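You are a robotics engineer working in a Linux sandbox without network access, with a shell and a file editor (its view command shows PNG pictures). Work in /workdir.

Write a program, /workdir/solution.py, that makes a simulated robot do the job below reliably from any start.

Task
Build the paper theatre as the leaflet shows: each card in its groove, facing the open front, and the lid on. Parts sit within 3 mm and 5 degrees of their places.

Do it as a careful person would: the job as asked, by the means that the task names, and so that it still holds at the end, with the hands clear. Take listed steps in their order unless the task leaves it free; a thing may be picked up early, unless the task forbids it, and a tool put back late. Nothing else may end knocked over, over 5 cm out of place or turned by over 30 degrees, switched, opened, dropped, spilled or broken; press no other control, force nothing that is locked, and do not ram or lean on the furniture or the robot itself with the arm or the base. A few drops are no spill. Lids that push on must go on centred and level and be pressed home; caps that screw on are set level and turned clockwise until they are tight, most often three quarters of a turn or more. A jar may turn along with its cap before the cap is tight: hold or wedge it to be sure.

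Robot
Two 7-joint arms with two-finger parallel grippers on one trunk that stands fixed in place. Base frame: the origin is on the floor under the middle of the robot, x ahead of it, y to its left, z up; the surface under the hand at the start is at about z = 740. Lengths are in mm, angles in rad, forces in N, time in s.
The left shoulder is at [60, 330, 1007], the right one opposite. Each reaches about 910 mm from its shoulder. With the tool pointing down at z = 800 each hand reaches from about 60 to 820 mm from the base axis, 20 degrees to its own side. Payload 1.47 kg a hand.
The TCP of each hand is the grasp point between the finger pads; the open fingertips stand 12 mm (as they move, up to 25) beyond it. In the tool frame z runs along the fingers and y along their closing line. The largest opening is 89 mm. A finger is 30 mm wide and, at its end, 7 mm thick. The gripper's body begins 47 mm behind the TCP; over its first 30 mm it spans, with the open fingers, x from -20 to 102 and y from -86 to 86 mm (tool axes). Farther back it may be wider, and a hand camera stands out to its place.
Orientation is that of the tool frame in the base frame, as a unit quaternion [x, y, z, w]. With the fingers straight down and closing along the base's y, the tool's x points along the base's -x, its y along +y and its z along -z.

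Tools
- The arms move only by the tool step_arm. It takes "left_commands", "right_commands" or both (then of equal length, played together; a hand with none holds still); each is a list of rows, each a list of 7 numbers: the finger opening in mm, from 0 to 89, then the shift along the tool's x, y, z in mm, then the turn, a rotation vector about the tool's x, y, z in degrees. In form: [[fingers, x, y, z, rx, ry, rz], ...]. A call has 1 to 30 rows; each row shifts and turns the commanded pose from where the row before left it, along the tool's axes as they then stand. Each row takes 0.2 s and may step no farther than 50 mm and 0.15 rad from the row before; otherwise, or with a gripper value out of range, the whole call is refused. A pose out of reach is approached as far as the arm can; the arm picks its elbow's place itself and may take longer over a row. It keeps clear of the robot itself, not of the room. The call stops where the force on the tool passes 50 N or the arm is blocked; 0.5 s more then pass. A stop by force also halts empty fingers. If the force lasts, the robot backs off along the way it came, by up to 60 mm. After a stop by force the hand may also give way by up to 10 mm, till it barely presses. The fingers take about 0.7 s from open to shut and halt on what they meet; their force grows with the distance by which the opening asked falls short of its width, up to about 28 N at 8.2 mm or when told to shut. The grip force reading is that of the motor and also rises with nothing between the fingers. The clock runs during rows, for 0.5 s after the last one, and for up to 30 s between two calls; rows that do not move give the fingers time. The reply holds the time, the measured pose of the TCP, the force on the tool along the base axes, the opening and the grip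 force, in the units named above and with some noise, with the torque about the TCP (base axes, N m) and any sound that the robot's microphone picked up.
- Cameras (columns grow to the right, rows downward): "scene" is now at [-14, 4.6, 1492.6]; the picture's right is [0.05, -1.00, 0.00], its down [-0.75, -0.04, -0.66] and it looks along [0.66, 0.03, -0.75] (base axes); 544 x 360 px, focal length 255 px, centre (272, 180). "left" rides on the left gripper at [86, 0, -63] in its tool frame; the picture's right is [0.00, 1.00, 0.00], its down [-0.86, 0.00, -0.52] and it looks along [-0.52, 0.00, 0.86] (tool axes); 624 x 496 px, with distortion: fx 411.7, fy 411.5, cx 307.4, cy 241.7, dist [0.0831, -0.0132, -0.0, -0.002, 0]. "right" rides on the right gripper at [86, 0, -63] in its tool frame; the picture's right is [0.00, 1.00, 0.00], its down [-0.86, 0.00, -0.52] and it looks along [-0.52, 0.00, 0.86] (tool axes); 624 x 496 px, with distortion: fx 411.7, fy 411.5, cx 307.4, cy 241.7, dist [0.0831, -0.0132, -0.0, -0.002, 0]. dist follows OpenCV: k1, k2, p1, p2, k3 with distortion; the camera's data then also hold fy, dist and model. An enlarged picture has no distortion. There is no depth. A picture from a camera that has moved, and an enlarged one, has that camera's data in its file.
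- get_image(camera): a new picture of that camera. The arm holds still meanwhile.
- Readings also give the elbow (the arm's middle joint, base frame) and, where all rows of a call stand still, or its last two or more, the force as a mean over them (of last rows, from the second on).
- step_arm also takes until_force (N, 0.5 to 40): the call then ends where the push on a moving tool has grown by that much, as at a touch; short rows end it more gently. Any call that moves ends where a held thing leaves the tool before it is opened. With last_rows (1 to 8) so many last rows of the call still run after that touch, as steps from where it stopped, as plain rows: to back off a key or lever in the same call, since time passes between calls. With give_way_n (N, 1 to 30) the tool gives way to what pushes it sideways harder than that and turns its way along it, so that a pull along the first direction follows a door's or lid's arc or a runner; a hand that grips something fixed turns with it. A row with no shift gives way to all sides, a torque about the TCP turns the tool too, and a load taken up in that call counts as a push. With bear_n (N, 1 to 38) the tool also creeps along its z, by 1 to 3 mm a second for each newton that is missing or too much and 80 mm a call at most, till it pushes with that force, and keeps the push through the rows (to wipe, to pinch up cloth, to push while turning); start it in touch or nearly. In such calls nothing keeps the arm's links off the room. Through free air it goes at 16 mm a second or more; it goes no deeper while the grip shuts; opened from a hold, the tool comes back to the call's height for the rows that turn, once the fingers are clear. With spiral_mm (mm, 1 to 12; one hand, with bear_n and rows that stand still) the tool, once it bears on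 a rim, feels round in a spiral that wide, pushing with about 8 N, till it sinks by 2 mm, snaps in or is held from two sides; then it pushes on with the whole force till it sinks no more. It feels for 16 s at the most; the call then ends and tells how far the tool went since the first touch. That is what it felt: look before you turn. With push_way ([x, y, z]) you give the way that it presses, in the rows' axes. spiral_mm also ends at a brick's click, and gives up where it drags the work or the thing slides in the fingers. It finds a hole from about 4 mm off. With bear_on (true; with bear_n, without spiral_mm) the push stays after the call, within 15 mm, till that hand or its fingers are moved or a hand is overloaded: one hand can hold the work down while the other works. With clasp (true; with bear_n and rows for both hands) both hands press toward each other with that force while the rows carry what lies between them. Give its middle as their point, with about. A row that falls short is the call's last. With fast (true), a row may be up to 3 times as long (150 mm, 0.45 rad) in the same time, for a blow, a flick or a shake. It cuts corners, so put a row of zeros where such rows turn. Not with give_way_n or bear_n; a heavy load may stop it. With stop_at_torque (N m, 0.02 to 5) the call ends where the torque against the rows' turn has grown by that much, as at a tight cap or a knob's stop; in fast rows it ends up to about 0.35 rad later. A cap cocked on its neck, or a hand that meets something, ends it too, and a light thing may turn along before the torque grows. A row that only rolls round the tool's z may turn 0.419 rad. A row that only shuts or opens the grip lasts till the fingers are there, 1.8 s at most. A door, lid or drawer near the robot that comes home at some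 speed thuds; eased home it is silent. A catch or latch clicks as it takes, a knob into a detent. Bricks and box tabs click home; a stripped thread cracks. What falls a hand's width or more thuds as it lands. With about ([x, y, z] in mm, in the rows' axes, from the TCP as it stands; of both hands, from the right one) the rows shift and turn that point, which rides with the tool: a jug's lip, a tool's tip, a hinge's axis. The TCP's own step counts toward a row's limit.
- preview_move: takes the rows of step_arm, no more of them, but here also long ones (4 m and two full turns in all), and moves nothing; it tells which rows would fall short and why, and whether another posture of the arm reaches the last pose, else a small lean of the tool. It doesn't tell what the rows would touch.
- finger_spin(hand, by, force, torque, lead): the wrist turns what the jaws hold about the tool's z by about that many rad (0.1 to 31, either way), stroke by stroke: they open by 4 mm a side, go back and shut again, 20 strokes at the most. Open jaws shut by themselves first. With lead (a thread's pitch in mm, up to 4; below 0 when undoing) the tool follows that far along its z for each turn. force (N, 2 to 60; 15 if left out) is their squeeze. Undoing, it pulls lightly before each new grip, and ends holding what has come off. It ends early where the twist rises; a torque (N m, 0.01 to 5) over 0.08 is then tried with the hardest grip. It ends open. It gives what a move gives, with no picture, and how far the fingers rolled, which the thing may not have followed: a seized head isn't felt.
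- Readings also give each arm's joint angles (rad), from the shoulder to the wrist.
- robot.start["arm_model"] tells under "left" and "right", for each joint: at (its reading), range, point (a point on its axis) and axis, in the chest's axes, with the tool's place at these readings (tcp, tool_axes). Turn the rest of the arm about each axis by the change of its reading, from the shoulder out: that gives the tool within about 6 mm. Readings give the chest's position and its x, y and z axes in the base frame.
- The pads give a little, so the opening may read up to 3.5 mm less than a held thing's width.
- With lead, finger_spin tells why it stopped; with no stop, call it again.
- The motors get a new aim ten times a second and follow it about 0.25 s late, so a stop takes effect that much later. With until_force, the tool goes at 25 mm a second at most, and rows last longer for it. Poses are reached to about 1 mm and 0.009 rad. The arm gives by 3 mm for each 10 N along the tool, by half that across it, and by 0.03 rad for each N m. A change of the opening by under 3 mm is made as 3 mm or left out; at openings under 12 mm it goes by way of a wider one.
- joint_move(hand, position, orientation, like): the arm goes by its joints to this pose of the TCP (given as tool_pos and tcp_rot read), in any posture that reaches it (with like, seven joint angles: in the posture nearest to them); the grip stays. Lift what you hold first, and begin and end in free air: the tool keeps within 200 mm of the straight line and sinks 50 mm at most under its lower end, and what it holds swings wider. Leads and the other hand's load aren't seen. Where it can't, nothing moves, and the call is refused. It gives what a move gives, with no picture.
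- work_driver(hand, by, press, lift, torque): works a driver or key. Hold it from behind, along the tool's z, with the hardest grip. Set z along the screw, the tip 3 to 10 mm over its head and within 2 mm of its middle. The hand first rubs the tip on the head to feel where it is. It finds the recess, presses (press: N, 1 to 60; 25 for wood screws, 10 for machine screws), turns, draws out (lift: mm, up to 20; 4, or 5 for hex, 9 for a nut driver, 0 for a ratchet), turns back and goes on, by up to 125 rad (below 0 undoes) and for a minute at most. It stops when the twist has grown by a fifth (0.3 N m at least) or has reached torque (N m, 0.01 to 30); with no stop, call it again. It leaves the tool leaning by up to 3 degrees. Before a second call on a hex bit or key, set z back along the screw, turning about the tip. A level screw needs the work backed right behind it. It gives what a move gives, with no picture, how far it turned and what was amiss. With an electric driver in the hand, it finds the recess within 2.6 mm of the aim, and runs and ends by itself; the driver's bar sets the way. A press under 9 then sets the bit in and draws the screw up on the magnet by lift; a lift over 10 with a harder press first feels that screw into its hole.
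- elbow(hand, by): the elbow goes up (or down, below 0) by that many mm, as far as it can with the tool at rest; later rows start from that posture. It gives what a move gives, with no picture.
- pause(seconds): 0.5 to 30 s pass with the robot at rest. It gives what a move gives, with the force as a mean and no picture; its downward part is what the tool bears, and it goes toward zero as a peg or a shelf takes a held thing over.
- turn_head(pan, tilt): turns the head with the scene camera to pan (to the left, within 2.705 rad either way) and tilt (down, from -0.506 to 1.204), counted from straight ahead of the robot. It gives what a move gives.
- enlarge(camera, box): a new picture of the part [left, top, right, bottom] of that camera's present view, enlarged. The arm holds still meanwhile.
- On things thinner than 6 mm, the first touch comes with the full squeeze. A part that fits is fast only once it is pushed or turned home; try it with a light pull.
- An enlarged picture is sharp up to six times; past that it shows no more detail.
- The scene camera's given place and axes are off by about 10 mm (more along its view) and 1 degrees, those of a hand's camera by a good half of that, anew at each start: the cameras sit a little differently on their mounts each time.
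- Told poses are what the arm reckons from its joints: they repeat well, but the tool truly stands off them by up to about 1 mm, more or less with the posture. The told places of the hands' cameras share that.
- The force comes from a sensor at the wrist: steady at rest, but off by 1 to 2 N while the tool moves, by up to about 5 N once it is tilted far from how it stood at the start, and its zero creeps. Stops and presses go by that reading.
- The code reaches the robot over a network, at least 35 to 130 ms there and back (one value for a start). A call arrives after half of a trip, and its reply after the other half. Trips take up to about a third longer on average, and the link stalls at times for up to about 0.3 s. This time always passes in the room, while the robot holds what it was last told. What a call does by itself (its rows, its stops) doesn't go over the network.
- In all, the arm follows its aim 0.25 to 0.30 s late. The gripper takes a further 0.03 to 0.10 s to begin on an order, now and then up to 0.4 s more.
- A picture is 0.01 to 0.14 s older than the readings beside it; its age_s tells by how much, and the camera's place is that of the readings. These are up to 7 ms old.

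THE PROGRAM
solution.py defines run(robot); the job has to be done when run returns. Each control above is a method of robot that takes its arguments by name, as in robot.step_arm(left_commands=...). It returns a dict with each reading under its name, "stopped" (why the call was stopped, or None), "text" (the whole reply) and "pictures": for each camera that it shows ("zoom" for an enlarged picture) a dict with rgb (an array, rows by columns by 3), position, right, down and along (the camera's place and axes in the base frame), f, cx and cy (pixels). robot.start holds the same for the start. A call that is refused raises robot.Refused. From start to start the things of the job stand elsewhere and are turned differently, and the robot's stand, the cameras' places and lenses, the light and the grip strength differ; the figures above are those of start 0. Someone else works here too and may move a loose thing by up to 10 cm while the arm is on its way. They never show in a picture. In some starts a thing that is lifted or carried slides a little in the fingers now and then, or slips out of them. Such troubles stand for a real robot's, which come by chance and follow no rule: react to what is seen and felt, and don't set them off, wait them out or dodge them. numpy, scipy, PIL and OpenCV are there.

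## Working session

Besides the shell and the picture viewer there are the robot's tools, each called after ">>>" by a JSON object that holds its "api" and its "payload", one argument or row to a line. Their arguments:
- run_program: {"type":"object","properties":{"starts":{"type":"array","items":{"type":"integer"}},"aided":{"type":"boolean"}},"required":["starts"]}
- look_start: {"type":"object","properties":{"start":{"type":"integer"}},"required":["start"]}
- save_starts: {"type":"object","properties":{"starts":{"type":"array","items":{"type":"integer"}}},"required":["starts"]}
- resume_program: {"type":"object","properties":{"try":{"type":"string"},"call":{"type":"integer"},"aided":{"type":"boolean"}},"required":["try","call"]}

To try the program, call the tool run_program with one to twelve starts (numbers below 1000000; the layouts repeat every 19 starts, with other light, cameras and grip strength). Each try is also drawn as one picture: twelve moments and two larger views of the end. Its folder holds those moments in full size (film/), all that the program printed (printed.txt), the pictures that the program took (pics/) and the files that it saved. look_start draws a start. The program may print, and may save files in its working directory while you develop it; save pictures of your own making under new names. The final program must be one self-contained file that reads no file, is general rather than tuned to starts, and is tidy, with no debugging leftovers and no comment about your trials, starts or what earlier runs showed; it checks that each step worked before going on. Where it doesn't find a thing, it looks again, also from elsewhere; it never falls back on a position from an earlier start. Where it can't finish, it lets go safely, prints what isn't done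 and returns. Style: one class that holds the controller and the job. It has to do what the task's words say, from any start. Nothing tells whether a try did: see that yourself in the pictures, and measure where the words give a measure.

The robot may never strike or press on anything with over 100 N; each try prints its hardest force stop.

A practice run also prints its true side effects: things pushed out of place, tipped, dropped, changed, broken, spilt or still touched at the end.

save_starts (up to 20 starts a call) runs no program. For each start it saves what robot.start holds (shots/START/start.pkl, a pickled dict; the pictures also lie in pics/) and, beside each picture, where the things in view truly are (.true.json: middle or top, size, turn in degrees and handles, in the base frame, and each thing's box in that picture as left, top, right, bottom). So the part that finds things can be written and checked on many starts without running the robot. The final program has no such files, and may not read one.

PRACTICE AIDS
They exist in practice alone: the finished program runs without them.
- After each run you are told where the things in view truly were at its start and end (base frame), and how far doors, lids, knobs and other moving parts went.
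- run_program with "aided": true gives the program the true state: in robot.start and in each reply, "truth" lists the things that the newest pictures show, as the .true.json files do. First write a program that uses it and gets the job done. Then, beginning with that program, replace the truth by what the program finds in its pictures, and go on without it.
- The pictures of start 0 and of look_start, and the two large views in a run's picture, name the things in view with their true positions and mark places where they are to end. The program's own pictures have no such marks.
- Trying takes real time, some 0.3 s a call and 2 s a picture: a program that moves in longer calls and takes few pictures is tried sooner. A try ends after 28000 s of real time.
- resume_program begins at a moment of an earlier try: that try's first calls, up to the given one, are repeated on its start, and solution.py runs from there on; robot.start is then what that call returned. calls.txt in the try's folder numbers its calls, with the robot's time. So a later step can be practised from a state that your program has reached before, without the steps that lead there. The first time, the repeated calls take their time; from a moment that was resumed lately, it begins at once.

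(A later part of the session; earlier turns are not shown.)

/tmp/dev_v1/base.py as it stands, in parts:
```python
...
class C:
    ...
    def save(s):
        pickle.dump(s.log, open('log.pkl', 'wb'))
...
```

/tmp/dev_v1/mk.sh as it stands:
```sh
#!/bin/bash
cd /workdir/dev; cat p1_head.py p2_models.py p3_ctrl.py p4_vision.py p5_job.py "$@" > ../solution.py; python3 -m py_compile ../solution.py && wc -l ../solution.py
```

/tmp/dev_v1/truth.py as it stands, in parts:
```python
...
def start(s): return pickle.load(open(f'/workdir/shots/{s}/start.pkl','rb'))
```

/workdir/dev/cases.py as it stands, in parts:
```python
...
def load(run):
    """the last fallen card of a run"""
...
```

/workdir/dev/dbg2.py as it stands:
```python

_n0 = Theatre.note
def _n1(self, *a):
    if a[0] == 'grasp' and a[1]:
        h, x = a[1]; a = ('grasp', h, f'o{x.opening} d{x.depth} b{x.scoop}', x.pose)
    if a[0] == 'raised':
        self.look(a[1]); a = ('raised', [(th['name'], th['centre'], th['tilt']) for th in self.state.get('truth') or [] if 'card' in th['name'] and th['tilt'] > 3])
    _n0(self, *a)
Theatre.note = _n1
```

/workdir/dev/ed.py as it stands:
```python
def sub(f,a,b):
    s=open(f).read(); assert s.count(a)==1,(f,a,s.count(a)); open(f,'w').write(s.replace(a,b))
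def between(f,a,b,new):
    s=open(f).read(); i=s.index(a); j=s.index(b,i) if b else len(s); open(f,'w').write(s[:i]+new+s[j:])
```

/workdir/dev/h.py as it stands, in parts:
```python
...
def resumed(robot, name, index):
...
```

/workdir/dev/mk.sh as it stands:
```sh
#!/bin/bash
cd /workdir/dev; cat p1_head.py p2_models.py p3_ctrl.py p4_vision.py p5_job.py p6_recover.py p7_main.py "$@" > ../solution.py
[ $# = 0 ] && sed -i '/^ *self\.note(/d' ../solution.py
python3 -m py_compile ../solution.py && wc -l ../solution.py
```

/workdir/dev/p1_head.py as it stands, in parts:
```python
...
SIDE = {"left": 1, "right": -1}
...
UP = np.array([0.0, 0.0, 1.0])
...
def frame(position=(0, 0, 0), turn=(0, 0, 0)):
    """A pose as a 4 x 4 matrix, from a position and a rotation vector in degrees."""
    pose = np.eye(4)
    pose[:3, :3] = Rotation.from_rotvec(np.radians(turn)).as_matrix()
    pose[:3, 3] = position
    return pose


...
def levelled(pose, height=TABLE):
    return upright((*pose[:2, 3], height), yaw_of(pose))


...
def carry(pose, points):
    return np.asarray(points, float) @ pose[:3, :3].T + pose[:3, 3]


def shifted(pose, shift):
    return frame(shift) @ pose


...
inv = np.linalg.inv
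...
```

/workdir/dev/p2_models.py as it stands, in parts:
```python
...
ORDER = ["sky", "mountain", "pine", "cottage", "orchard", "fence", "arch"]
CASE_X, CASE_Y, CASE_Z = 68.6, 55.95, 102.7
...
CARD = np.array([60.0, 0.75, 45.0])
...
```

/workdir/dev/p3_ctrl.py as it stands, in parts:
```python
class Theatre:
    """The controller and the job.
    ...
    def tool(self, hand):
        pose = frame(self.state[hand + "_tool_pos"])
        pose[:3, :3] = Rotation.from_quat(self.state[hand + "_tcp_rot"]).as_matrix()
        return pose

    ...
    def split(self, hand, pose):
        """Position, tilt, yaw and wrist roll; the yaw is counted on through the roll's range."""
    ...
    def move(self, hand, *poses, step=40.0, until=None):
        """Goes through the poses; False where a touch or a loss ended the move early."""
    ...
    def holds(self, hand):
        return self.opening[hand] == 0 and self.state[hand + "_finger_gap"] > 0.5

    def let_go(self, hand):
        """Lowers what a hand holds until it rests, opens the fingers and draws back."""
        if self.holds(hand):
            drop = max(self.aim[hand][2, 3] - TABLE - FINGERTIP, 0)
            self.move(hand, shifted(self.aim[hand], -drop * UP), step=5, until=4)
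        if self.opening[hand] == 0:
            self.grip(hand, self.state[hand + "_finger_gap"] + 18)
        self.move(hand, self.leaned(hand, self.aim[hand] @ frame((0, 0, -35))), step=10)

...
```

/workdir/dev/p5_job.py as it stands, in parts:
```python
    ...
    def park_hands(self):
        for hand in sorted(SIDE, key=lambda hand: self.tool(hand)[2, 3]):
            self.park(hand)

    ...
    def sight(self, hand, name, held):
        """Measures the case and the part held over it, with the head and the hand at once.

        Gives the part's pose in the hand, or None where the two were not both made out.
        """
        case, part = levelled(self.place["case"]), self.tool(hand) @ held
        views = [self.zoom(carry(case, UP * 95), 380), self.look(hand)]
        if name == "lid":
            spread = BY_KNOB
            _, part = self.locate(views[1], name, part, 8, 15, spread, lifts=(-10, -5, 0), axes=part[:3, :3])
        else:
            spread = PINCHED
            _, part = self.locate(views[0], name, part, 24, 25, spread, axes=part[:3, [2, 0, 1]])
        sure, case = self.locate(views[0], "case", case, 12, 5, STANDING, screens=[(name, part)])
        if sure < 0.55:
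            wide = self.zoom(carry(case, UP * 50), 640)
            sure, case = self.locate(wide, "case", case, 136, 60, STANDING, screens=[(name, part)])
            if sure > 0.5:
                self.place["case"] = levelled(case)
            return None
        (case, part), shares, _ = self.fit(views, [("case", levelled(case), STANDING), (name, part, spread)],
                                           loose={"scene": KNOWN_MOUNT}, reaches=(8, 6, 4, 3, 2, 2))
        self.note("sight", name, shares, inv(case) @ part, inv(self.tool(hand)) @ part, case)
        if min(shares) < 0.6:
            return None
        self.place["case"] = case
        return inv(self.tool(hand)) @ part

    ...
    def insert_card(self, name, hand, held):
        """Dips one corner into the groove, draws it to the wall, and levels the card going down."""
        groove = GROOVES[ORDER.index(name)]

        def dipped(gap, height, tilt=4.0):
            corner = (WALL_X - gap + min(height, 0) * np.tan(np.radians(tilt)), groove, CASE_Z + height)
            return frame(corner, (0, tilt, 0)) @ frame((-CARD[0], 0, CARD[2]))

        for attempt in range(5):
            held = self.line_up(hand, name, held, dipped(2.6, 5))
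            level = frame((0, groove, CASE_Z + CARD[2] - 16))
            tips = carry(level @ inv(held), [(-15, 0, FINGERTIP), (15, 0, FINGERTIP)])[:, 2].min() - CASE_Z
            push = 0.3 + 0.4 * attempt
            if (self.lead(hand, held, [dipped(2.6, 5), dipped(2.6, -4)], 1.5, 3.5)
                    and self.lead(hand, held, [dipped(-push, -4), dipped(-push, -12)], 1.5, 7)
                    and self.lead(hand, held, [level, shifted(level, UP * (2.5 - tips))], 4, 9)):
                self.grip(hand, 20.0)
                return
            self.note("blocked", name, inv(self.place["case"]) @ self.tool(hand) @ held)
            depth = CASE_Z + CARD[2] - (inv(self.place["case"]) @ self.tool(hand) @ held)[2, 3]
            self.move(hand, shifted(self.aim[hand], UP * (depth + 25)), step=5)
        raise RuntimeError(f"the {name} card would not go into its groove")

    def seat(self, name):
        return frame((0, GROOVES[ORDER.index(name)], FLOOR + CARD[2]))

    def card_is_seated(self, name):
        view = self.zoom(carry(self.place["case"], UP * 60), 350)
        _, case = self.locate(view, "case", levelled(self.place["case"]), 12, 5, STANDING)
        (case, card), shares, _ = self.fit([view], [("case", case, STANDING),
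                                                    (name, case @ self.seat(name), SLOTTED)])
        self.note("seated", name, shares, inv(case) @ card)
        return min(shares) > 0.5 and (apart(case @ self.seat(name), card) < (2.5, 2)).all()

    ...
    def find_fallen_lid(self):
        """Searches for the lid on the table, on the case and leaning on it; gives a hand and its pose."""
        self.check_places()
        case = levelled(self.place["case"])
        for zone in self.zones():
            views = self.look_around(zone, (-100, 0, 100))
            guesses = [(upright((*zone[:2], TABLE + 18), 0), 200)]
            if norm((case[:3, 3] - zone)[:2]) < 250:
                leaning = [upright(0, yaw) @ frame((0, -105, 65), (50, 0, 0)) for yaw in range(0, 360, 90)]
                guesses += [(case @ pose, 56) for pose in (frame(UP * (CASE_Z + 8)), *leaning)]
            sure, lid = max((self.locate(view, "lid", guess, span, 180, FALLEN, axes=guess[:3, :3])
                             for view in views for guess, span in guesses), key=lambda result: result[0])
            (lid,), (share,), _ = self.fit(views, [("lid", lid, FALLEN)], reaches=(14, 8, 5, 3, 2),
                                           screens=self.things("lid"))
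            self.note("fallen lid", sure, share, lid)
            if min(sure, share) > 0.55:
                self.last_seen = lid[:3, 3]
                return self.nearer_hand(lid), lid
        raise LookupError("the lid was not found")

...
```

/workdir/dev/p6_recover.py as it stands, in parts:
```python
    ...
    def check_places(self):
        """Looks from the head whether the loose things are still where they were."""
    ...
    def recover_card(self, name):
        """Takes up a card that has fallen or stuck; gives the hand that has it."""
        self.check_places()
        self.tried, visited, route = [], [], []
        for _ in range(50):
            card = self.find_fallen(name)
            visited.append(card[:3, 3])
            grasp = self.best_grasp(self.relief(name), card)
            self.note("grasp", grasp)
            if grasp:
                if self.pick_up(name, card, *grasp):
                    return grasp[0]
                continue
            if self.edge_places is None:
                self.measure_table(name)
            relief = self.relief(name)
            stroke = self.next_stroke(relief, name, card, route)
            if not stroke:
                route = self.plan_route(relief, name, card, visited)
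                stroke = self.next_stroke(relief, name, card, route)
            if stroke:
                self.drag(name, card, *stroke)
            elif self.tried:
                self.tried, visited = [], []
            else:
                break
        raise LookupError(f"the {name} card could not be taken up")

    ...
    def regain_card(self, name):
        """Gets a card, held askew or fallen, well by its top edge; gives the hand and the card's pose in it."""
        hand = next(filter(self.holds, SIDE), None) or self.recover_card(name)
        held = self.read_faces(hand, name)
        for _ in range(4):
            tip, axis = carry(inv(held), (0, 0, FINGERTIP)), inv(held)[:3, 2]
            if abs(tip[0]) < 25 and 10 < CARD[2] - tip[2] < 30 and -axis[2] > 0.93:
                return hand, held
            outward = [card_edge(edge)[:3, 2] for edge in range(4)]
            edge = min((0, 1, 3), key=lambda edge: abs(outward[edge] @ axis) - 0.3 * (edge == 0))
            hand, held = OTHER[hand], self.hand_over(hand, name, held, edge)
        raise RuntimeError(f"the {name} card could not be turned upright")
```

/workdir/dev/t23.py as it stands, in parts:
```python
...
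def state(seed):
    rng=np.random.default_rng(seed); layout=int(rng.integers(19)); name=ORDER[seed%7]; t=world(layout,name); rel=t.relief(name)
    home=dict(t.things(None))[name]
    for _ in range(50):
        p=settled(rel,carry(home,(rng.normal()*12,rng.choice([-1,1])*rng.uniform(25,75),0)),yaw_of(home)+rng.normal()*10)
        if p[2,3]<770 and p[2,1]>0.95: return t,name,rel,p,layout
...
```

View /workdir/runs/063_start444/film.png

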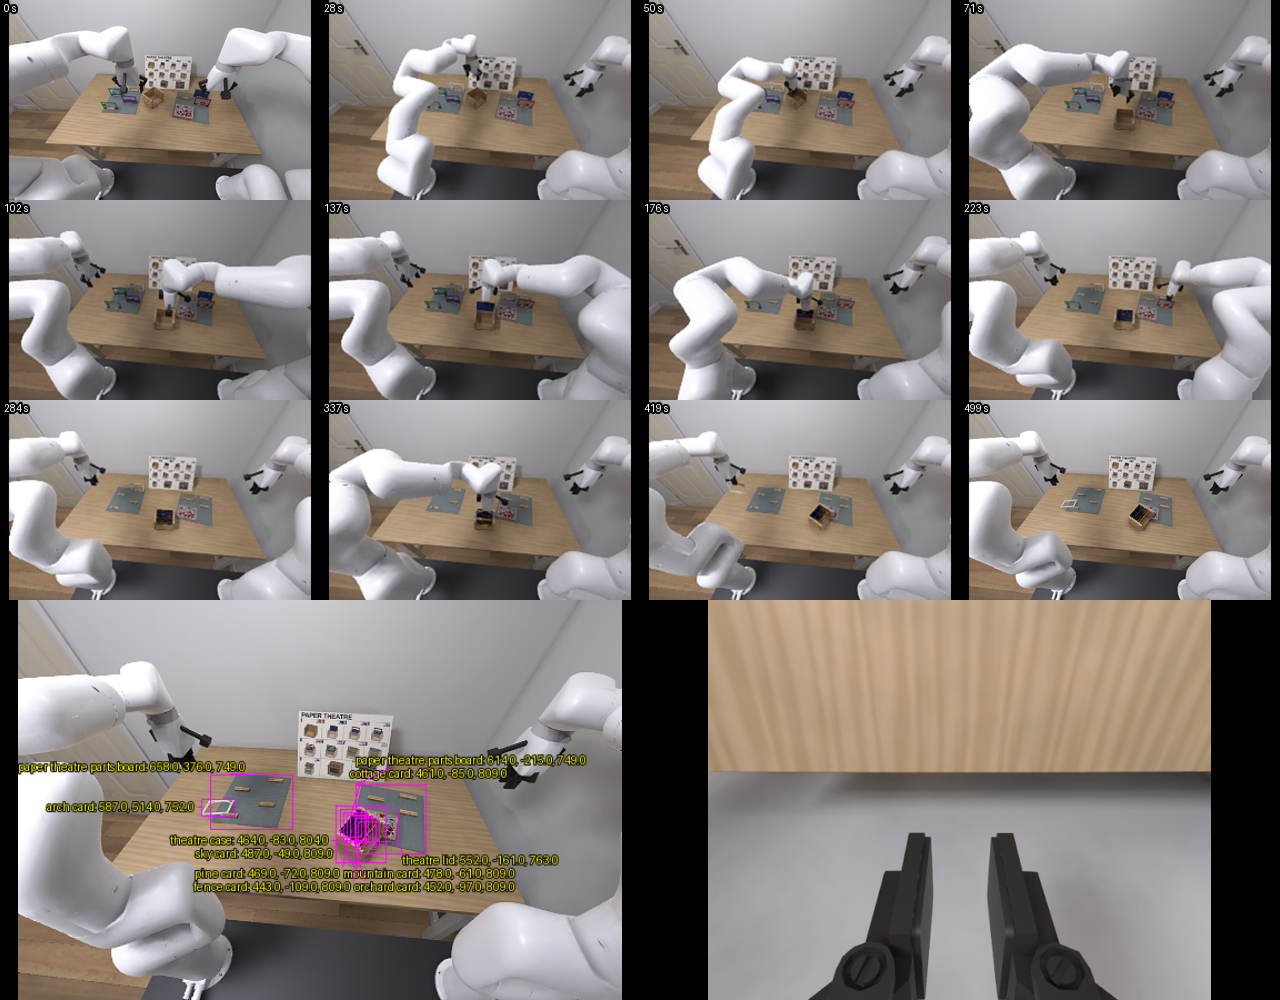

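```bash
cd /workdir/dev; d=../runs/063_start444; sed -n 119,175p $d/log.txt | cut -c1-200; ls $d/pics | grep png | tail -40 | sed 's/.png//' | tr '\n' ' '; sed -n 200,250p $d/calls.txt | awk '{printf "%s:%s:%s ",$1,$2,substr($4,1,5)}'
```

```text
320.2 #161 locate view19:scene standing arch -> [0.98 <780.00 305.81 787.90 2.27 -0.23 -89.58>]
320.2 #161 locate view20:scene standing arch -> [1.00 <780.69 306.10 787.67 2.66 -0.62 -89.57>]
320.2 #161 locate view21:scene standing arch -> [0.22 <854.59 5.35 790.60 0.28 0.16 -19.17>]
324.8 #163 locate view58:left standing arch -> [0.93 <772.77 303.24 791.39 -2.29 2.29 -90.94>]
330.5 #166 grip left 0.00 -> 1.70
337.0 #170 locate view59:scene arch -> [0.91 <388.98 25.40 912.93 2.58 3.15 -89.80>]
337.0 #170 locate view59:scene case -> [0.91 <438.55 26.94 739.87 -0.06 -0.09 -89.61>]
337.0 #170 sight arch [0.94 0.90] <1.55 -49.85 173.40 -0.23 3.96 -0.05> <0.08 0.49 54.74 179.88 -0.24 -0.01> <439.30 27.70 740.06 -0.08 -0.04 -89.39>
339.1 #173 locate view61:scene arch -> [1.00 <390.07 25.54 896.70 2.54 3.25 -89.66>]
339.1 #173 locate view61:scene case -> [0.93 <438.50 26.94 739.85 -0.05 -0.07 -89.58>]
339.1 #173 sight arch [0.95 0.95] <1.32 -48.39 156.74 -0.32 3.88 -0.04> <-0.28 0.58 54.84 179.88 -0.23 -0.11> <439.57 27.94 740.11 -0.00 -0.09 -89.41>
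   STOP #176 step_arm: stopped in row 12 (left hand): the force on the tool changed by as much as  F [-0.4, 0.5, -1.7] [0.3, 0.0, 0.0] T [-0.08, -0.04, 0.04] [0.0, 0.03, 0.0] gap 1.7 20.1
348.8 #177 blocked arch <0.60 -47.31 107.30 -0.02 -0.01 0.20>
353.7 #181 locate view63:scene arch -> [0.77 <389.52 23.72 918.80 2.55 6.66 -89.13>]
353.7 #181 locate view63:scene case -> [0.18 <454.08 34.16 740.00 0.00 0.00 -87.86>]
353.7 #182 locate view65:scene case -> [0.67 <484.90 34.95 739.98 0.04 0.02 -90.36>]
357.4 #185 locate view66:scene arch -> [0.80 <435.86 31.72 920.93 2.75 6.85 -90.47>]
357.4 #185 locate view66:scene case -> [0.26 <488.62 42.30 739.99 -0.01 -0.02 -87.74>]
357.4 #186 locate view68:scene case -> [0.69 <528.57 43.52 739.98 -0.01 -0.02 -90.98>]
361.4 #189 locate view69:scene arch -> [0.82 <479.15 40.55 923.74 2.64 7.05 -90.98>]
361.4 #189 locate view69:scene case -> [0.23 <537.73 53.01 739.99 0.03 0.01 -86.89>]
361.4 #190 locate view71:scene case -> [0.59 <581.43 53.97 739.98 0.07 0.03 -92.92>]
364.3 #193 locate view72:scene arch -> [0.80 <531.76 53.04 926.36 3.11 7.07 -92.61>]
364.3 #193 locate view72:scene case -> [0.20 <598.49 59.54 739.99 0.00 -0.01 -101.91>]
364.3 #194 locate view74:scene case -> [0.56 <642.13 67.18 739.98 0.04 0.00 -95.59>]
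367.0 #197 locate view75:scene arch -> [0.82 <592.52 68.96 929.57 3.47 7.25 -95.01>]
367.0 #197 locate view75:scene case -> [0.22 <658.59 84.90 740.02 0.02 0.01 -84.89>]
367.0 #198 locate view77:scene case -> [0.68 <714.02 83.50 740.03 0.04 0.01 -98.25>]
369.8 #201 locate view78:scene arch -> [0.69 <664.98 87.00 932.45 3.33 6.97 -97.70>]
369.8 #201 locate view78:scene case -> [0.14 <704.40 94.14 740.04 0.03 0.06 -92.82>]
369.8 #202 locate view80:scene case -> [0.60 <797.32 89.18 740.07 -0.03 -0.01 -99.07>]
380.9 #206 locate view81:scene arch -> [0.77 <429.51 -1.41 977.87 -30.82 34.72 85.38>]
386.8 #208 locate view82:scene arch -> [0.88 <431.57 -1.21 979.08 -38.33 -39.07 -83.54>]
386.8 #208 faces arch [[-0.72 [180 0 0]] [0.47 [0 0 180]] [0.00 [0 0 0]] [0.00 [0 180 0]]]
386.8 #208 read_faces -> <1.33 0.43 56.38 -179.81 0.73 -5.89>
401.0 #213 locate view83:scene arch -> [0.98 <430.53 -0.97 979.38 -29.51 30.89 86.94>]
406.8 #215 locate view84:scene arch -> [0.92 <431.41 -2.27 980.47 -40.64 -40.24 -82.84>]
406.8 #215 faces arch [[-0.96 [180 0 0]] [0.97 [0 0 180]] [0.00 [0 0 0]] [0.00 [0 180 0]]]
406.8 #215 read_faces -> <-1.78 -0.03 57.00 -179.47 0.54 -10.52>
425.7 #222 locate view85:scene arch -> [0.96 <428.44 1.02 976.73 -28.81 29.85 86.38>]
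431.5 #224 locate view86:scene arch -> [0.94 <430.31 -3.19 980.07 -41.44 -40.75 -82.71>]
431.5 #224 faces arch [[-0.97 [180 0 0]] [0.96 [0 0 180]] [0.00 [0 0 0]] [0.00 [0 180 0]]]
431.5 #224 read_faces -> <-2.27 0.02 57.35 -179.42 0.47 -12.25>
445.6 #229 locate view87:scene arch -> [0.98 <428.72 -0.57 977.75 -29.08 29.91 86.80>]
451.4 #231 locate view88:scene arch -> [0.96 <429.45 -4.40 981.27 -41.46 -41.01 -82.78>]
451.4 #231 faces arch [[-0.98 [180 0 0]] [0.98 [0 0 180]] [0.00 [0 0 0]] [0.00 [0 180 0]]]
451.4 #231 read_faces -> <-2.23 -0.01 57.17 -179.55 0.61 -12.12>
468.2 #238 locate view89:scene arch -> [0.94 <428.55 1.42 974.10 -26.24 27.55 87.04>]
474.0 #240 locate view90:scene arch -> [0.94 <429.99 -4.79 981.02 -43.77 -43.04 -82.03>]
474.0 #240 faces arch [[-0.98 [180 0 0]] [0.98 [0 0 180]] [0.00 [0 0 0]] [0.00 [0 180 0]]]
474.0 #240 read_faces -> <-4.22 0.10 57.87 -178.95 0.56 -17.03>
   STOP #245 step_arm: stopped in row 4 (left hand): the force on the tool changed by as much as w F [-0.7, -0.2, 0.4] [0.1, -0.1, 0.2] T [-0.03, -0.08, 0.0] [0.0, -0.01, 0.01] gap 1.7 20.1
495.1 #247 grip left 19.70 -> 20.10
real 806
170_zoom 172_right 179_zoom 180_right 182_zoom 183_right 192_zoom 194_left 201_zoom 202_left 204_zoom 205_left 212_zoom 213_left 214_zoom 217_zoom 218_left 219_zoom 221_zoom 222_left 223_zoom 225_zoom 226_left 227_zoom 229_zoom 230_left 231_zoom 233_zoom 234_left 235_zoom 240_zoom 242_zoom 248_zoom 250_zoom 258_zoom 260_zoom 266_zoom 268_zoom 276_zoom 278_zoom 200:369.9:enlar 201:369.9:get_i 202:370.3:enlar 203:373.2:step_ 204:377.5:step_ 205:380.9:step_ 206:381.0:enlar 207:386.8:step_ 208:386.9:enlar 209:393.1:step_ 210:394.1:step_ 211:397.6:step_ 212:401.0:step_ 213:401.0:enlar 214:406.8:step_ 215:406.8:enlar 216:413.7:step_ 217:414.5:step_ 218:418.9:step_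 219:421.1:joint 220:422.3:step_ 221:425.7:step_ 222:425.7:enlar 223:431.5:step_ 224:431.5:enlar 225:437.8:step_ 226:438.6:step_ 227:442.2:step_ 228:445.6:step_ 229:445.6:enlar 230:451.4:step_ 231:451.4:enlar 232:457.6:step_ 233:458.4:step_ 234:461.9:step_ 235:463.7:joint 236:464.8:step_ 237:468.2:step_ 238:468.3:enlar 239:474.0:step_ 240:474.1:enlar 241:480.3:step_ 242:481.0:step_ 243:484.6:step_ 244:491.1:step_ 245:492.5:step_ 246:493.6:pause 247:495.1:step_ 248:496.9:step_ 249:498.6:step_ 
```

```bash
cd /workdir/dev; cat > mm.py <<'E'
import sys
from PIL import Image
d=sys.argv[1]; fs=sys.argv[2:]; n=len(fs); cols=3 if n>4 else 2 if n>1 else 1
W=Image.new('RGB',(520*cols,410*((n+cols-1)//cols)))
for i,f in enumerate(fs):
    im=Image.open(f'{d}/pics/{f}.png').convert('RGB'); im.thumbnail((520,410)); W.paste(im,((i%cols)*520,(i//cols)*410))
W.save('/workdir/dev/mm.png')
E
python3 mm.py ../runs/063_start444 204_zoom 205_left 212_zoom 213_left 214_zoom 217_zoom; python3 - <<'E'
import pickle,numpy as np
L=pickle.load(open('/workdir/runs/063_start444/views.pkl','rb'))
for i in (58,60,62,64,67,70,73,76,79,81,82,83):
    s=L[i]['st']; print(i,s['t'],s['left_tool_pos'],s['left_wrist_force'],s['left_torque'],s['left_finger_gap'],s['left_joint angles'])
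E
```

```text
58 324.8 [731.2, 285.9, 915.6] [-0.3, 0.1, 0.5] [-0.03, -0.05, 0.0] 88.7 [0.122, 0.799, -0.103, 1.028, 0.075, 1.321, -1.534]
60 337.0 [390.2, 22.2, 968.1] [-0.4, -0.3, 0.4] [0.04, -0.07, 0.0] 1.7 [0.571, -0.021, 0.199, 2.053, -0.047, 1.159, -0.773]
62 339.1 [391.8, 22.3, 951.5] [-0.3, 0.0, 0.4] [-0.01, -0.04, 0.0] 1.7 [0.569, -0.003, 0.201, 2.082, -0.052, 1.114, -0.77]
64 353.7 [391.4, 22.2, 974.1] [-0.6, 0.1, -3.8] [-0.06, 0.1, -0.01] 2.0 [0.559, -0.026, 0.211, 2.042, -0.045, 1.171, -0.771]
67 357.4 [437.5, 29.6, 975.9] [-0.7, 0.0, -3.7] [-0.05, 0.09, -0.02] 2.0 [0.524, 0.072, 0.182, 1.923, -0.079, 1.192, -0.845]
70 361.4 [480.7, 38.2, 979.6] [-0.6, 0.0, -3.2] [-0.06, 0.1, -0.01] 2.0 [0.489, 0.166, 0.155, 1.798, -0.093, 1.223, -0.915]
73 364.3 [533.2, 50.9, 981.5] [-0.8, -0.3, -3.6] [0.0, 0.08, 0.0] 2.0 [0.447, 0.288, 0.133, 1.63, -0.11, 1.262, -1.012]
76 367.0 [593.7, 66.5, 984.3] [-0.7, -0.2, -3.6] [-0.01, 0.1, -0.01] 2.0 [0.4, 0.454, 0.115, 1.384, -0.122, 1.337, -1.134]
79 369.8 [665.5, 84.5, 987.9] [-0.9, 0.0, -3.3] [-0.02, 0.07, -0.01] 2.0 [0.358, 0.721, 0.101, 0.953, -0.134, 1.489, -1.267]
81 380.9 [430.2, 37.9, 1019.0] [-0.7, -0.4, -2.9] [0.41, 0.09, 0.09] 2.0 [0.192, -0.234, 0.194, 2.316, 0.976, 0.969, -1.737]
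82 386.8 [430.5, 38.3, 1019.3] [-0.8, -0.3, 0.5] [0.09, -0.08, 0.09] 1.7 [0.021, -0.25, 0.344, 2.323, 1.037, 1.0, 1.363]
83 401.0 [431.4, 37.4, 1020.6] [-0.5, -0.3, 0.5] [0.09, -0.04, 0.04] 1.7 [-0.204, -0.264, 0.546, 2.297, 1.058, 1.059, -1.766]
```

View /workdir/dev/mm.png

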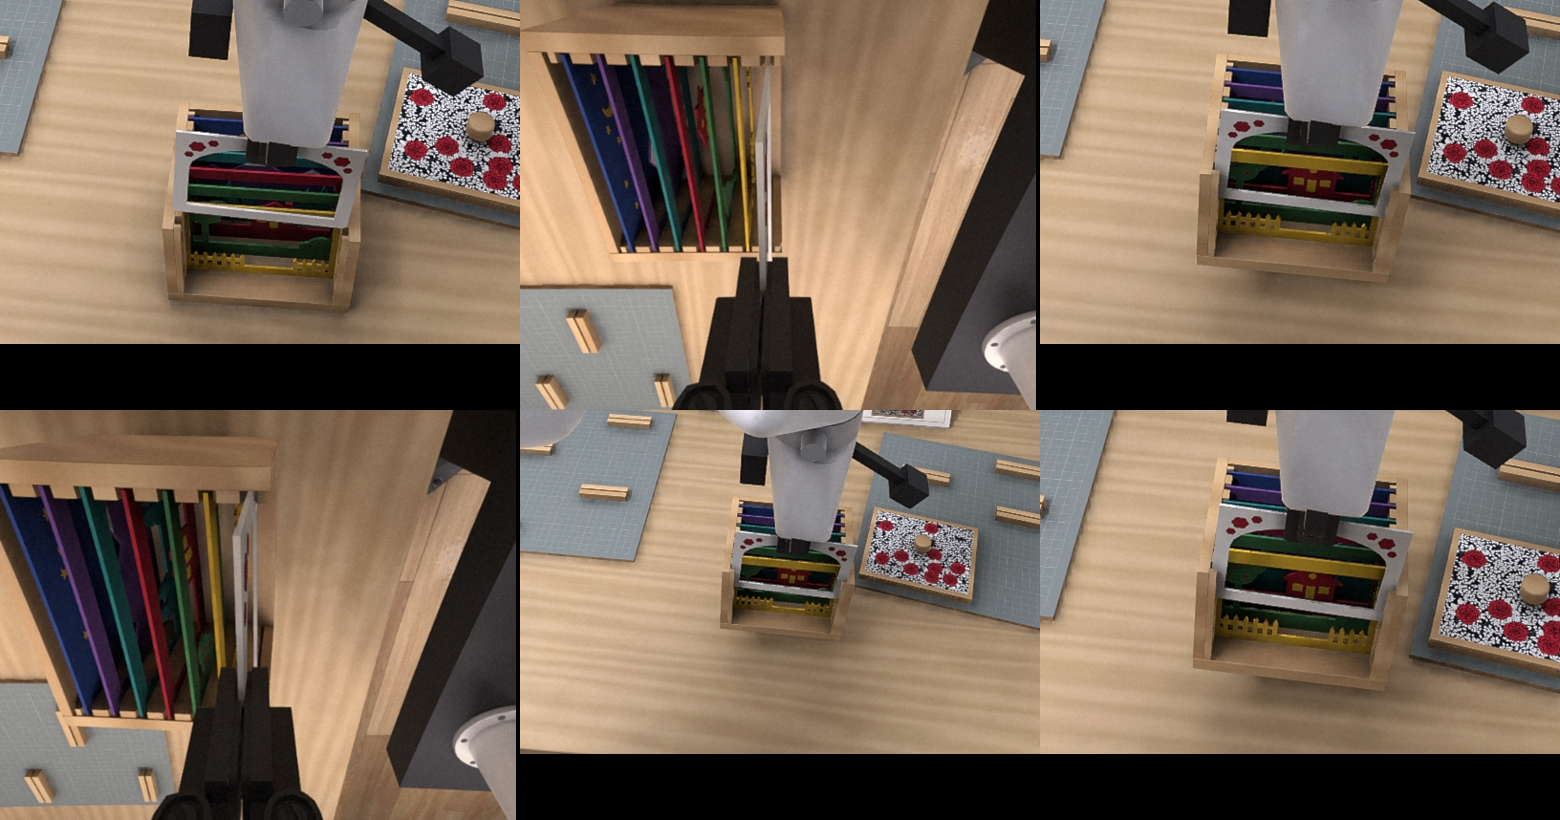

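```bash
cd /workdir/runs; grep -H "blocked" 0[2-6]*/log.txt | cut -c1-130; grep -B3 -A8 "blocked" 063_start425/log.txt | cut -c1-200; grep -h "sight " 0[4-6]*/log.txt | wc -l
```

```text
025_start110/log.txt:171.3 #88 blocked mountain <3.92 26.69 145.75 -0.06 4.22 0.13>
025_start110/log.txt:183.3 #98 blocked mountain <3.79 27.12 145.63 -0.06 3.89 0.04>
025_start110/log.txt:197.8 #109 blocked mountain <0.27 27.88 124.81 0.01 -0.05 -0.04>
025_start110/log.txt:212.9 #120 blocked mountain <-0.39 27.19 129.53 -0.15 0.01 0.26>
025_start110/log.txt:230.9 #131 blocked mountain <0.54 27.75 80.04 -0.32 -0.36 -0.35>
025_start112/log.txt:405.2 #200 blocked arch <1.24 -47.78 155.69 -0.21 4.21 0.21>
025_start112/log.txt:415.6 #213 blocked arch <1.85 -46.99 154.73 -0.14 4.25 0.19>
025_start112/log.txt:424.1 #222 blocked arch <2.02 -48.00 154.65 -0.09 4.28 0.10>
025_start112/log.txt:434.7 #235 blocked arch <1.78 -47.55 155.07 0.04 3.76 -0.12>
025_start112/log.txt:445.6 #248 blocked arch <1.88 -47.61 154.38 -0.00 4.19 -0.00>
025_start114/log.txt:300.2 #148 blocked fence <1.69 -33.51 153.40 -0.33 3.98 0.34>
025_start114/log.txt:309.2 #157 blocked fence <1.17 -32.82 153.61 0.10 4.02 0.36>
025_start114/log.txt:318.3 #166 blocked fence <1.62 -33.10 153.08 -0.03 3.83 -0.21>
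025_start114/log.txt:327.3 #175 blocked fence <1.89 -33.63 153.55 -0.01 3.76 -0.26>
025_start114/log.txt:336.2 #184 blocked fence <2.20 -32.79 153.54 -0.03 3.83 0.08>
025_start115/log.txt:311.6 #184 blocked fence <1.65 -33.28 155.82 -0.32 3.83 -0.09>
025_start115/log.txt:320.3 #193 blocked fence <1.56 -32.52 155.67 0.12 3.84 -0.21>
025_start115/log.txt:328.9 #202 blocked fence <1.77 -33.29 155.84 0.17 3.89 -0.04>
025_start115/log.txt:337.5 #211 blocked fence <1.55 -32.20 155.48 0.23 3.70 -0.10>
025_start115/log.txt:346.2 #220 blocked fence <1.66 -32.60 155.47 0.18 3.85 -0.04>
025_start116/log.txt:211.5 #109 blocked pine <1.04 12.60 151.87 0.05 4.12 -0.22>
025_start116/log.txt:220.6 #118 blocked pine <0.66 12.59 151.89 0.01 4.12 -0.19>
025_start116/log.txt:229.5 #127 blocked pine <0.79 12.73 151.37 0.03 4.15 -0.21>
025_start116/log.txt:243.6 #138 blocked pine <-0.58 12.41 128.36 0.13 -0.07 -0.29>
025_start116/log.txt:256.7 #148 blocked pine <4.28 13.49 144.62 0.34 4.09 -0.16>
026_start122/log.txt:200.4 #101 blocked pine <0.40 11.92 110.52 -0.02 0.15 -0.19>
036_start142/log.txt:188.2 #93 blocked sky <4.16 42.47 148.14 -0.03 4.20 -0.10>
036_start142/log.txt:200.3 #103 blocked sky <4.14 42.21 147.55 0.08 4.55 -0.22>
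036_start142/log.txt:212.6 #113 blocked sky <5.22 41.74 147.73 -0.13 4.25 -0.05>
036_start142/log.txt:225.0 #123 blocked sky <4.62 42.19 147.08 -0.00 4.26 -0.20>
036_start142/log.txt:237.4 #133 blocked sky <5.05 41.89 147.32 0.07 4.36 -0.20>
036_start142/log.txt:269.8 #149 blocked sky <3.99 42.17 147.48 0.12 4.08 -0.21>
036_start142/log.txt:282.2 #159 blocked sky <3.90 42.49 147.35 0.14 4.15 -0.34>
036_start142/log.txt:294.8 #169 blocked sky <4.06 43.11 146.15 -0.10 4.71 -0.30>
036_start142/log.txt:307.6 #179 blocked sky <4.71 43.02 145.36 0.05 4.93 -0.22>
036_start142/log.txt:320.7 #189 blocked sky <4.04 43.46 145.30 0.25 5.07 -0.25>
036_start142/log.txt:352.8 #205 blocked sky <3.23 43.41 145.31 -0.14 4.69 -0.40>
036_start142/log.txt:365.6 #215 blocked sky <3.25 43.64 144.81 0.15 4.67 -0.46>
036_start142/log.txt:378.2 #225 blocked sky <3.79 43.25 144.96 0.13 4.80 -0.10>
036_start142/log.txt:390.8 #235 blocked sky <4.35 43.35 144.18 0.15 4.88 -0.21>
036_start142/log.txt:404.0 #245 blocked sky <4.44 43.37 143.97 -0.04 4.92 -0.18>
036_start142/log.txt:436.4 #261 blocked sky <2.44 43.08 144.03 0.02 4.65 -0.19>
036_start142/log.txt:449.0 #271 blocked sky <2.95 43.21 144.07 -0.00 4.65 -0.26>
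036_start142/log.txt:461.7 #281 blocked sky <3.42 43.44 144.21 0.10 4.37 -0.52>
036_start142/log.txt:475.9 #292 blocked sky <2.02 44.23 140.20 0.01 1.61 -0.50>
036_start142/log.txt:490.2 #303 blocked sky <3.80 43.36 141.39 0.05 3.47 -0.36>
036_start142/log.txt:527.0 #322 blocked sky <1.32 43.89 142.03 0.03 2.95 -0.17>
036_start142/log.txt:541.3 #333 blocked sky <1.58 43.26 141.14 -0.03 2.79 -0.06>
036_start142/log.txt:555.7 #344 blocked sky <4.57 43.09 141.34 0.46 1.99 -0.18>
036_start142/log.txt:570.2 #355 blocked sky <3.68 43.04 140.71 -0.02 2.24 -0.10>
036_start142/log.txt:584.6 #366 blocked sky <4.85 43.49 140.26 0.32 2.04 -0.20>
063_start425/log.txt:354.6 #177 blocked arch <3.62 -47.48 148.30 -0.05 3.71 0.00>
063_start444/log.txt:348.8 #177 blocked arch <0.60 -47.31 107.30 -0.02 -0.01 0.20>
348.1 #174 locate view61:scene case -> [0.94 <450.24 28.08 739.88 -0.12 -0.12 -89.38>]
348.1 #174 sight arch [0.95 0.94] <1.52 -47.76 157.00 -0.05 3.71 0.00> <0.13 -0.35 51.70 -179.88 -0.20 -0.07> <448.71 30.26 739.85 -0.05 0.02 -89.24>
   STOP #176 step_arm: stopped in row 8 (left hand): the force on the tool changed by as much as w F [0.2, -0.2, 0.4] [-0.2, -0.4, -0.2] T [0.03, 0.04, -0.01] [0.08, -0.04, -0.01] gap 1.8 19.9
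354.6 #177 blocked arch <3.62 -47.48 148.30 -0.05 3.71 0.00>
357.9 #181 locate view63:scene arch -> [0.95 <401.31 26.00 921.20 2.62 3.00 -89.30>]
357.9 #181 locate view63:scene case -> [0.95 <449.92 27.81 739.90 -0.12 -0.13 -89.16>]
357.9 #181 sight arch [0.95 0.86] <1.43 -47.34 179.45 -0.07 3.70 -0.31> <0.30 -0.82 51.86 -179.86 -0.26 -0.05> <448.67 29.94 739.77 -0.02 -0.01 -88.97>
360.1 #184 locate view65:scene arch -> [1.00 <400.64 25.73 899.32 2.63 3.12 -89.21>]
360.1 #184 locate view65:scene case -> [0.93 <449.95 27.87 739.87 -0.11 -0.10 -89.11>]
360.1 #184 sight arch [0.94 0.93] <1.66 -48.27 157.57 -0.01 3.71 -0.27> <0.43 -0.67 51.76 -179.85 -0.20 -0.10> <448.61 29.89 739.79 -0.05 0.04 -88.97>
372.3 #188 grip left 20.00 -> 19.90
376.5 #190 locate view67:scene case -> [0.95 <449.59 27.46 739.98 -0.11 -0.10 -88.80>]
591
```

```bash
cd /workdir/dev; cat > e3.py <<'E'
from ed import *
sub('p3_ctrl.py','''    def let_go(self, hand):''','''    def load(self, hand):
        return -self.state[hand + "_wrist_force"][2]

    def let_go(self, hand):''')
sub('p5_job.py','''            if sure > 0.5:
                self.place["case"] = levelled(case)''','''            if sure > 0.7:
                self.place["case"] = levelled(case)''')
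sub('p5_job.py','''            push = 0.3 + 0.4 * attempt
''','''            push, free_load = 0.3 + 0.4 * attempt, self.load(hand)
''')
between('p5_job.py','''            depth = CASE_Z + CARD[2] - (inv''','''    def seat(self, name):''','''            held = self.ease_out(hand, name, held, free_load)
        raise RuntimeError(f"the {name} card would not go into its groove")

    def ease_out(self, hand, name, held, free_load):
        """Squares a card that is cocked between the walls and lifts it out, unless the case comes along."""
        for _ in range(4):
            if not self.holds(hand):
                raise RuntimeError(f"the {name} card slipped out of the fingers")
            seen = self.sight(hand, name, held)
            held = held if seen is None else seen
            card = inv(self.place["case"]) @ self.tool(hand) @ held
            feet = carry(card, CARD * [(-1, 0, -1), (1, 0, -1)])[:, 2]
            self.note("stuck", card, feet - CASE_Z, self.load(hand) - free_load)
            if feet.max() < CASE_Z - 6:
                self.lead(hand, held, [frame((0, card[1, 3], feet.min() + CARD[2]))], 1, 12)
            low = self.aim[hand]
            if all(self.move(hand, shifted(low, UP * rise), step=5) and self.load(hand) < free_load + 1.3
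                   for rise in (8, CASE_Z + 22 - feet.min())):
                return held
            self.note("hangs", self.load(hand) - free_load)
            self.move(hand, low, step=3, until=8)
        raise LookupError(f"the {name} card is wedged in the case")

''')
sub('p6_recover.py','''        self.check_places()
        self.tried, visited, route''','''        self.tried, visited, route''')
sub('p6_recover.py','''        hand = next(filter(self.holds, SIDE), None) or''','''        self.check_places()
        hand = next(filter(self.holds, SIDE), None) or''')
E
python3 e3.py
cat > x16.py <<'E'

def _twist():
    lead, ease, line_up = Theatre.lead, Theatre.ease_out, Theatre.line_up
    def lu(self, hand, name, held, goal):
        held = line_up(self, hand, name, held, goal)
        if not hasattr(self, 'todo'):
            self.rng = np.random.default_rng(int(abs(self.robot.start['left_tool_pos'][0]) * 10)); self.todo = ORDER + ['lid']
        self.fake, self.nlead = None, 0
        if name in self.todo:
            self.todo.remove(name); r = self.rng
            a = r.choice((-1, 1)) * r.uniform(2.5, 6); self.when = r.choice((0, 1, 2, 2, 2))
            self.fake = frame((0, 0, 15)) @ frame((r.normal() * 1, 0, r.uniform(-2, 0)), (0, a, 0)) @ frame((0, 0, -15)); self.note('TWIST', name, self.when, a)
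        return held
    def ld(self, hand, held, poses, step, until):
        if self.fake is not None and self.nlead >= self.when: held = self.fake @ held
        self.nlead += 1
        return lead(self, hand, held, poses, step, until)
    def ea(self, hand, name, held, free):
        if self.fake is not None: held = self.fake @ held
        self.fake = None
        return ease(self, hand, name, held, free)
    Theatre.lead, Theatre.ease_out, Theatre.line_up = ld, ea, lu
if True: _twist()
E
cat > tw.py <<'E'
import sys,glob
for d in sorted(glob.glob(f'/workdir/runs/{sys.argv[1]}_*')):
    out=d[-3:]+':'
    for l in open(d+'/log.txt').read().splitlines():
        w=l.replace('[',' ').replace(']',' ').replace('<',' ').replace('>',' ').split()
        if len(w)<3: continue
        if w[2]=='TWIST': out+=f'\n  {w[1]} {w[3]} @{w[4]} {w[5]}:'
        elif w[2]=='blocked': out+=' B'
        elif w[2]=='stuck': out+=f' stuck(tilt {w[7]} feet {float(w[9]):.0f},{float(w[10]):.0f} F {w[11]})'
        elif w[2]=='hangs': out+=f' HANGS {w[3]}'
        elif w[2]=='card_is_seated': out+=' ok' if w[-1]=='True' else ' NOT'
        elif w[2]=='find_fallen': out+=' ff'
        elif w[2]=='pick_up': out+='+' if w[-1]=='True' else '-'
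        elif w[2:4]==['lid','on']: out+=f' on:{w[4]}'
    print(out)
E
./mk.sh debug.py dbg2.py
```

```text
1727 ../solution.py
```

>>> {"api": "run_program", "payload": {
  "starts": [444]
}}

```text
start 444: the program ran to its end; ended at 397 s after 198 calls; force stops 0; side effects: none; picture: runs/064_start444/film.png
truly, at the start (base frame, mm): theatre case middle [649.0, 111.0, 791.0], turned -41.0 degrees; sky card middle [712.0, -306.0, 791.0], turned -101.0 degrees; mountain card middle [615.0, 307.0, 791.0], turned -91.0 degrees; pine card middle [698.0, 445.0, 791.0], turned -91.0 degrees; cottage card middle [618.0, -292.0, 791.0], turned -101.0 degrees; orchard card middle [543.0, 448.0, 791.0], turned -91.0 degrees; fence card middle [690.0, -164.0, 791.0], turned -101.0 degrees; arch card middle [773.0, 304.0, 791.0], turned -91.0 degrees; theatre lid middle [547.0, -146.0, 763.0], turned -101.0 degrees; paper theatre parts board middle [614.0, -215.0, 749.0], turned -101.0 degrees
truly, at the end (base frame, mm): theatre case middle [439.0, 31.0, 791.0], turned -90.0 degrees; sky card middle [481.0, 31.0, 797.0], turned -90.0 degrees; mountain card middle [466.0, 31.0, 797.0], turned -90.0 degrees; pine card middle [451.0, 31.0, 797.0], turned -90.0 degrees; cottage card middle [436.0, 31.0, 797.0], turned -90.0 degrees; orchard card middle [421.0, 31.0, 797.0], turned -90.0 degrees; fence card middle [406.0, 30.0, 797.0], turned -90.0 degrees; arch card middle [391.0, 31.0, 797.0], turned -90.0 degrees; theatre lid middle [440.0, 31.0, 852.0], turned -90.0 degrees; paper theatre parts board middle [658.0, 376.0, 749.0], turned -91.0 degrees; paper theatre parts board middle [613.0, -215.0, 749.0], turned -101.0 degrees
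The theatre is built.
```

```bash
cd /workdir/dev; cat > x17.py <<'E'

def _run(robot):
    t = resumed(robot, '063_start444', 63); name = 'arch'; t.waiting = ['arch']
    for n in ORDER[:6]: t.models["case"]["boxes"].append(carry(t.seat(n), [-CARD, CARD]))
    held = frame((-0.28, 0.58, 54.84), (179.88, -0.23, -0.11))
    held = t.ease_out('left', name, held, -0.4); t.note('OUT', held, t.load('left'))
    t.insert_card(name, 'left', held); t.park_hands(); t.card_is_seated(name)
E
./mk.sh debug.py dbg2.py h.py x17.py
```

```text
1818 ../solution.py
```

>>> {"api": "resume_program", "payload": {
  "try": "063_start444",
  "call": 177
}}

```text
start 444: the program ran to its end; ended at 376 s after 18 calls; force stops 0; side effects: none; picture: runs/065_start444/film.png
truly, at the start (base frame, mm): theatre case middle [649.0, 111.0, 791.0], turned -41.0 degrees; sky card middle [712.0, -306.0, 791.0], turned -101.0 degrees; mountain card middle [615.0, 307.0, 791.0], turned -91.0 degrees; pine card middle [698.0, 445.0, 791.0], turned -91.0 degrees; cottage card middle [618.0, -292.0, 791.0], turned -101.0 degrees; orchard card middle [543.0, 448.0, 791.0], turned -91.0 degrees; fence card middle [690.0, -164.0, 791.0], turned -101.0 degrees; arch card middle [773.0, 304.0, 791.0], turned -91.0 degrees; theatre lid middle [547.0, -146.0, 763.0], turned -101.0 degrees; paper theatre parts board middle [614.0, -215.0, 749.0], turned -101.0 degrees
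truly, at the end (base frame, mm): theatre case middle [439.0, 28.0, 791.0], turned -89.0 degrees; sky card middle [481.0, 29.0, 797.0], turned -89.0 degrees; mountain card middle [466.0, 28.0, 797.0], turned -90.0 degrees; pine card middle [451.0, 28.0, 797.0], turned -89.0 degrees; cottage card middle [436.0, 28.0, 797.0], turned -89.0 degrees; orchard card middle [421.0, 28.0, 797.0], turned -90.0 degrees; fence card middle [406.0, 28.0, 797.0], turned -89.0 degrees; arch card middle [391.0, 28.0, 797.0], turned -89.0 degrees; theatre lid middle [546.0, -146.0, 763.0], turned -101.0 degrees; paper theatre parts board middle [658.0, 376.0, 749.0], turned -91.0 degrees; paper theatre parts board middle [614.0, -215.0, 749.0], turned -101.0 degrees
```

```bash
cd /workdir/dev; cut -c1-220 $(ls -d ../runs/065*)/log.txt
```

```text
348.8 #3 locate view1:scene arch -> [0.77 <391.54 24.73 847.40 0.95 1.94 -89.50>]
348.8 #3 locate view1:scene case -> [0.90 <439.04 26.57 740.05 0.03 0.13 -89.32>]
348.8 #3 sight arch [0.93 0.92] <0.95 -47.58 106.81 -0.22 1.78 -0.11> <1.50 0.78 54.40 179.24 -0.24 3.15> <439.00 27.33 740.92 -0.09 0.45 -89.08>
348.8 #3 stuck <0.95 -47.58 106.81 -0.22 1.78 -0.11> [-39.01 -42.74] 2.00
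356.7 #6 OUT <1.50 0.78 54.40 179.24 -0.24 3.15> -0.10
358.1 #9 locate view3:scene arch -> [0.95 <391.58 24.57 919.73 3.51 2.95 -89.30>]
358.1 #9 locate view3:scene case -> [0.90 <437.92 26.61 739.85 -0.04 -0.10 -89.34>]
358.1 #9 sight arch [0.94 0.88] <1.85 -46.33 179.90 0.55 4.30 0.07> <1.15 0.59 54.26 179.69 -0.20 3.66> <438.79 27.75 739.83 -0.02 -0.03 -89.11>
360.1 #12 locate view5:scene arch -> [0.93 <389.67 24.92 896.75 2.71 2.96 -89.21>]
360.1 #12 locate view5:scene case -> [0.93 <437.97 26.69 739.89 -0.02 -0.08 -89.25>]
360.1 #12 sight arch [0.95 0.91] <1.33 -48.12 156.69 -0.03 3.68 0.05> <1.43 0.30 54.22 179.70 -0.15 3.57> <439.01 27.45 739.99 -0.00 -0.05 -89.13>
371.9 #16 grip left 20.00 -> 20.10
376.0 #18 locate view7:scene case -> [0.92 <437.77 26.87 739.84 -0.04 -0.10 -89.36>]
376.0 #18 seated arch [0.96 0.91] <-0.01 -48.09 57.11 -0.07 -0.08 0.02>
376.0 #18 card_is_seated arch -> True
real 47
```

```bash
cd /workdir/dev; ./mk.sh debug.py dbg2.py x16.py
```

```text
1750 ../solution.py
```

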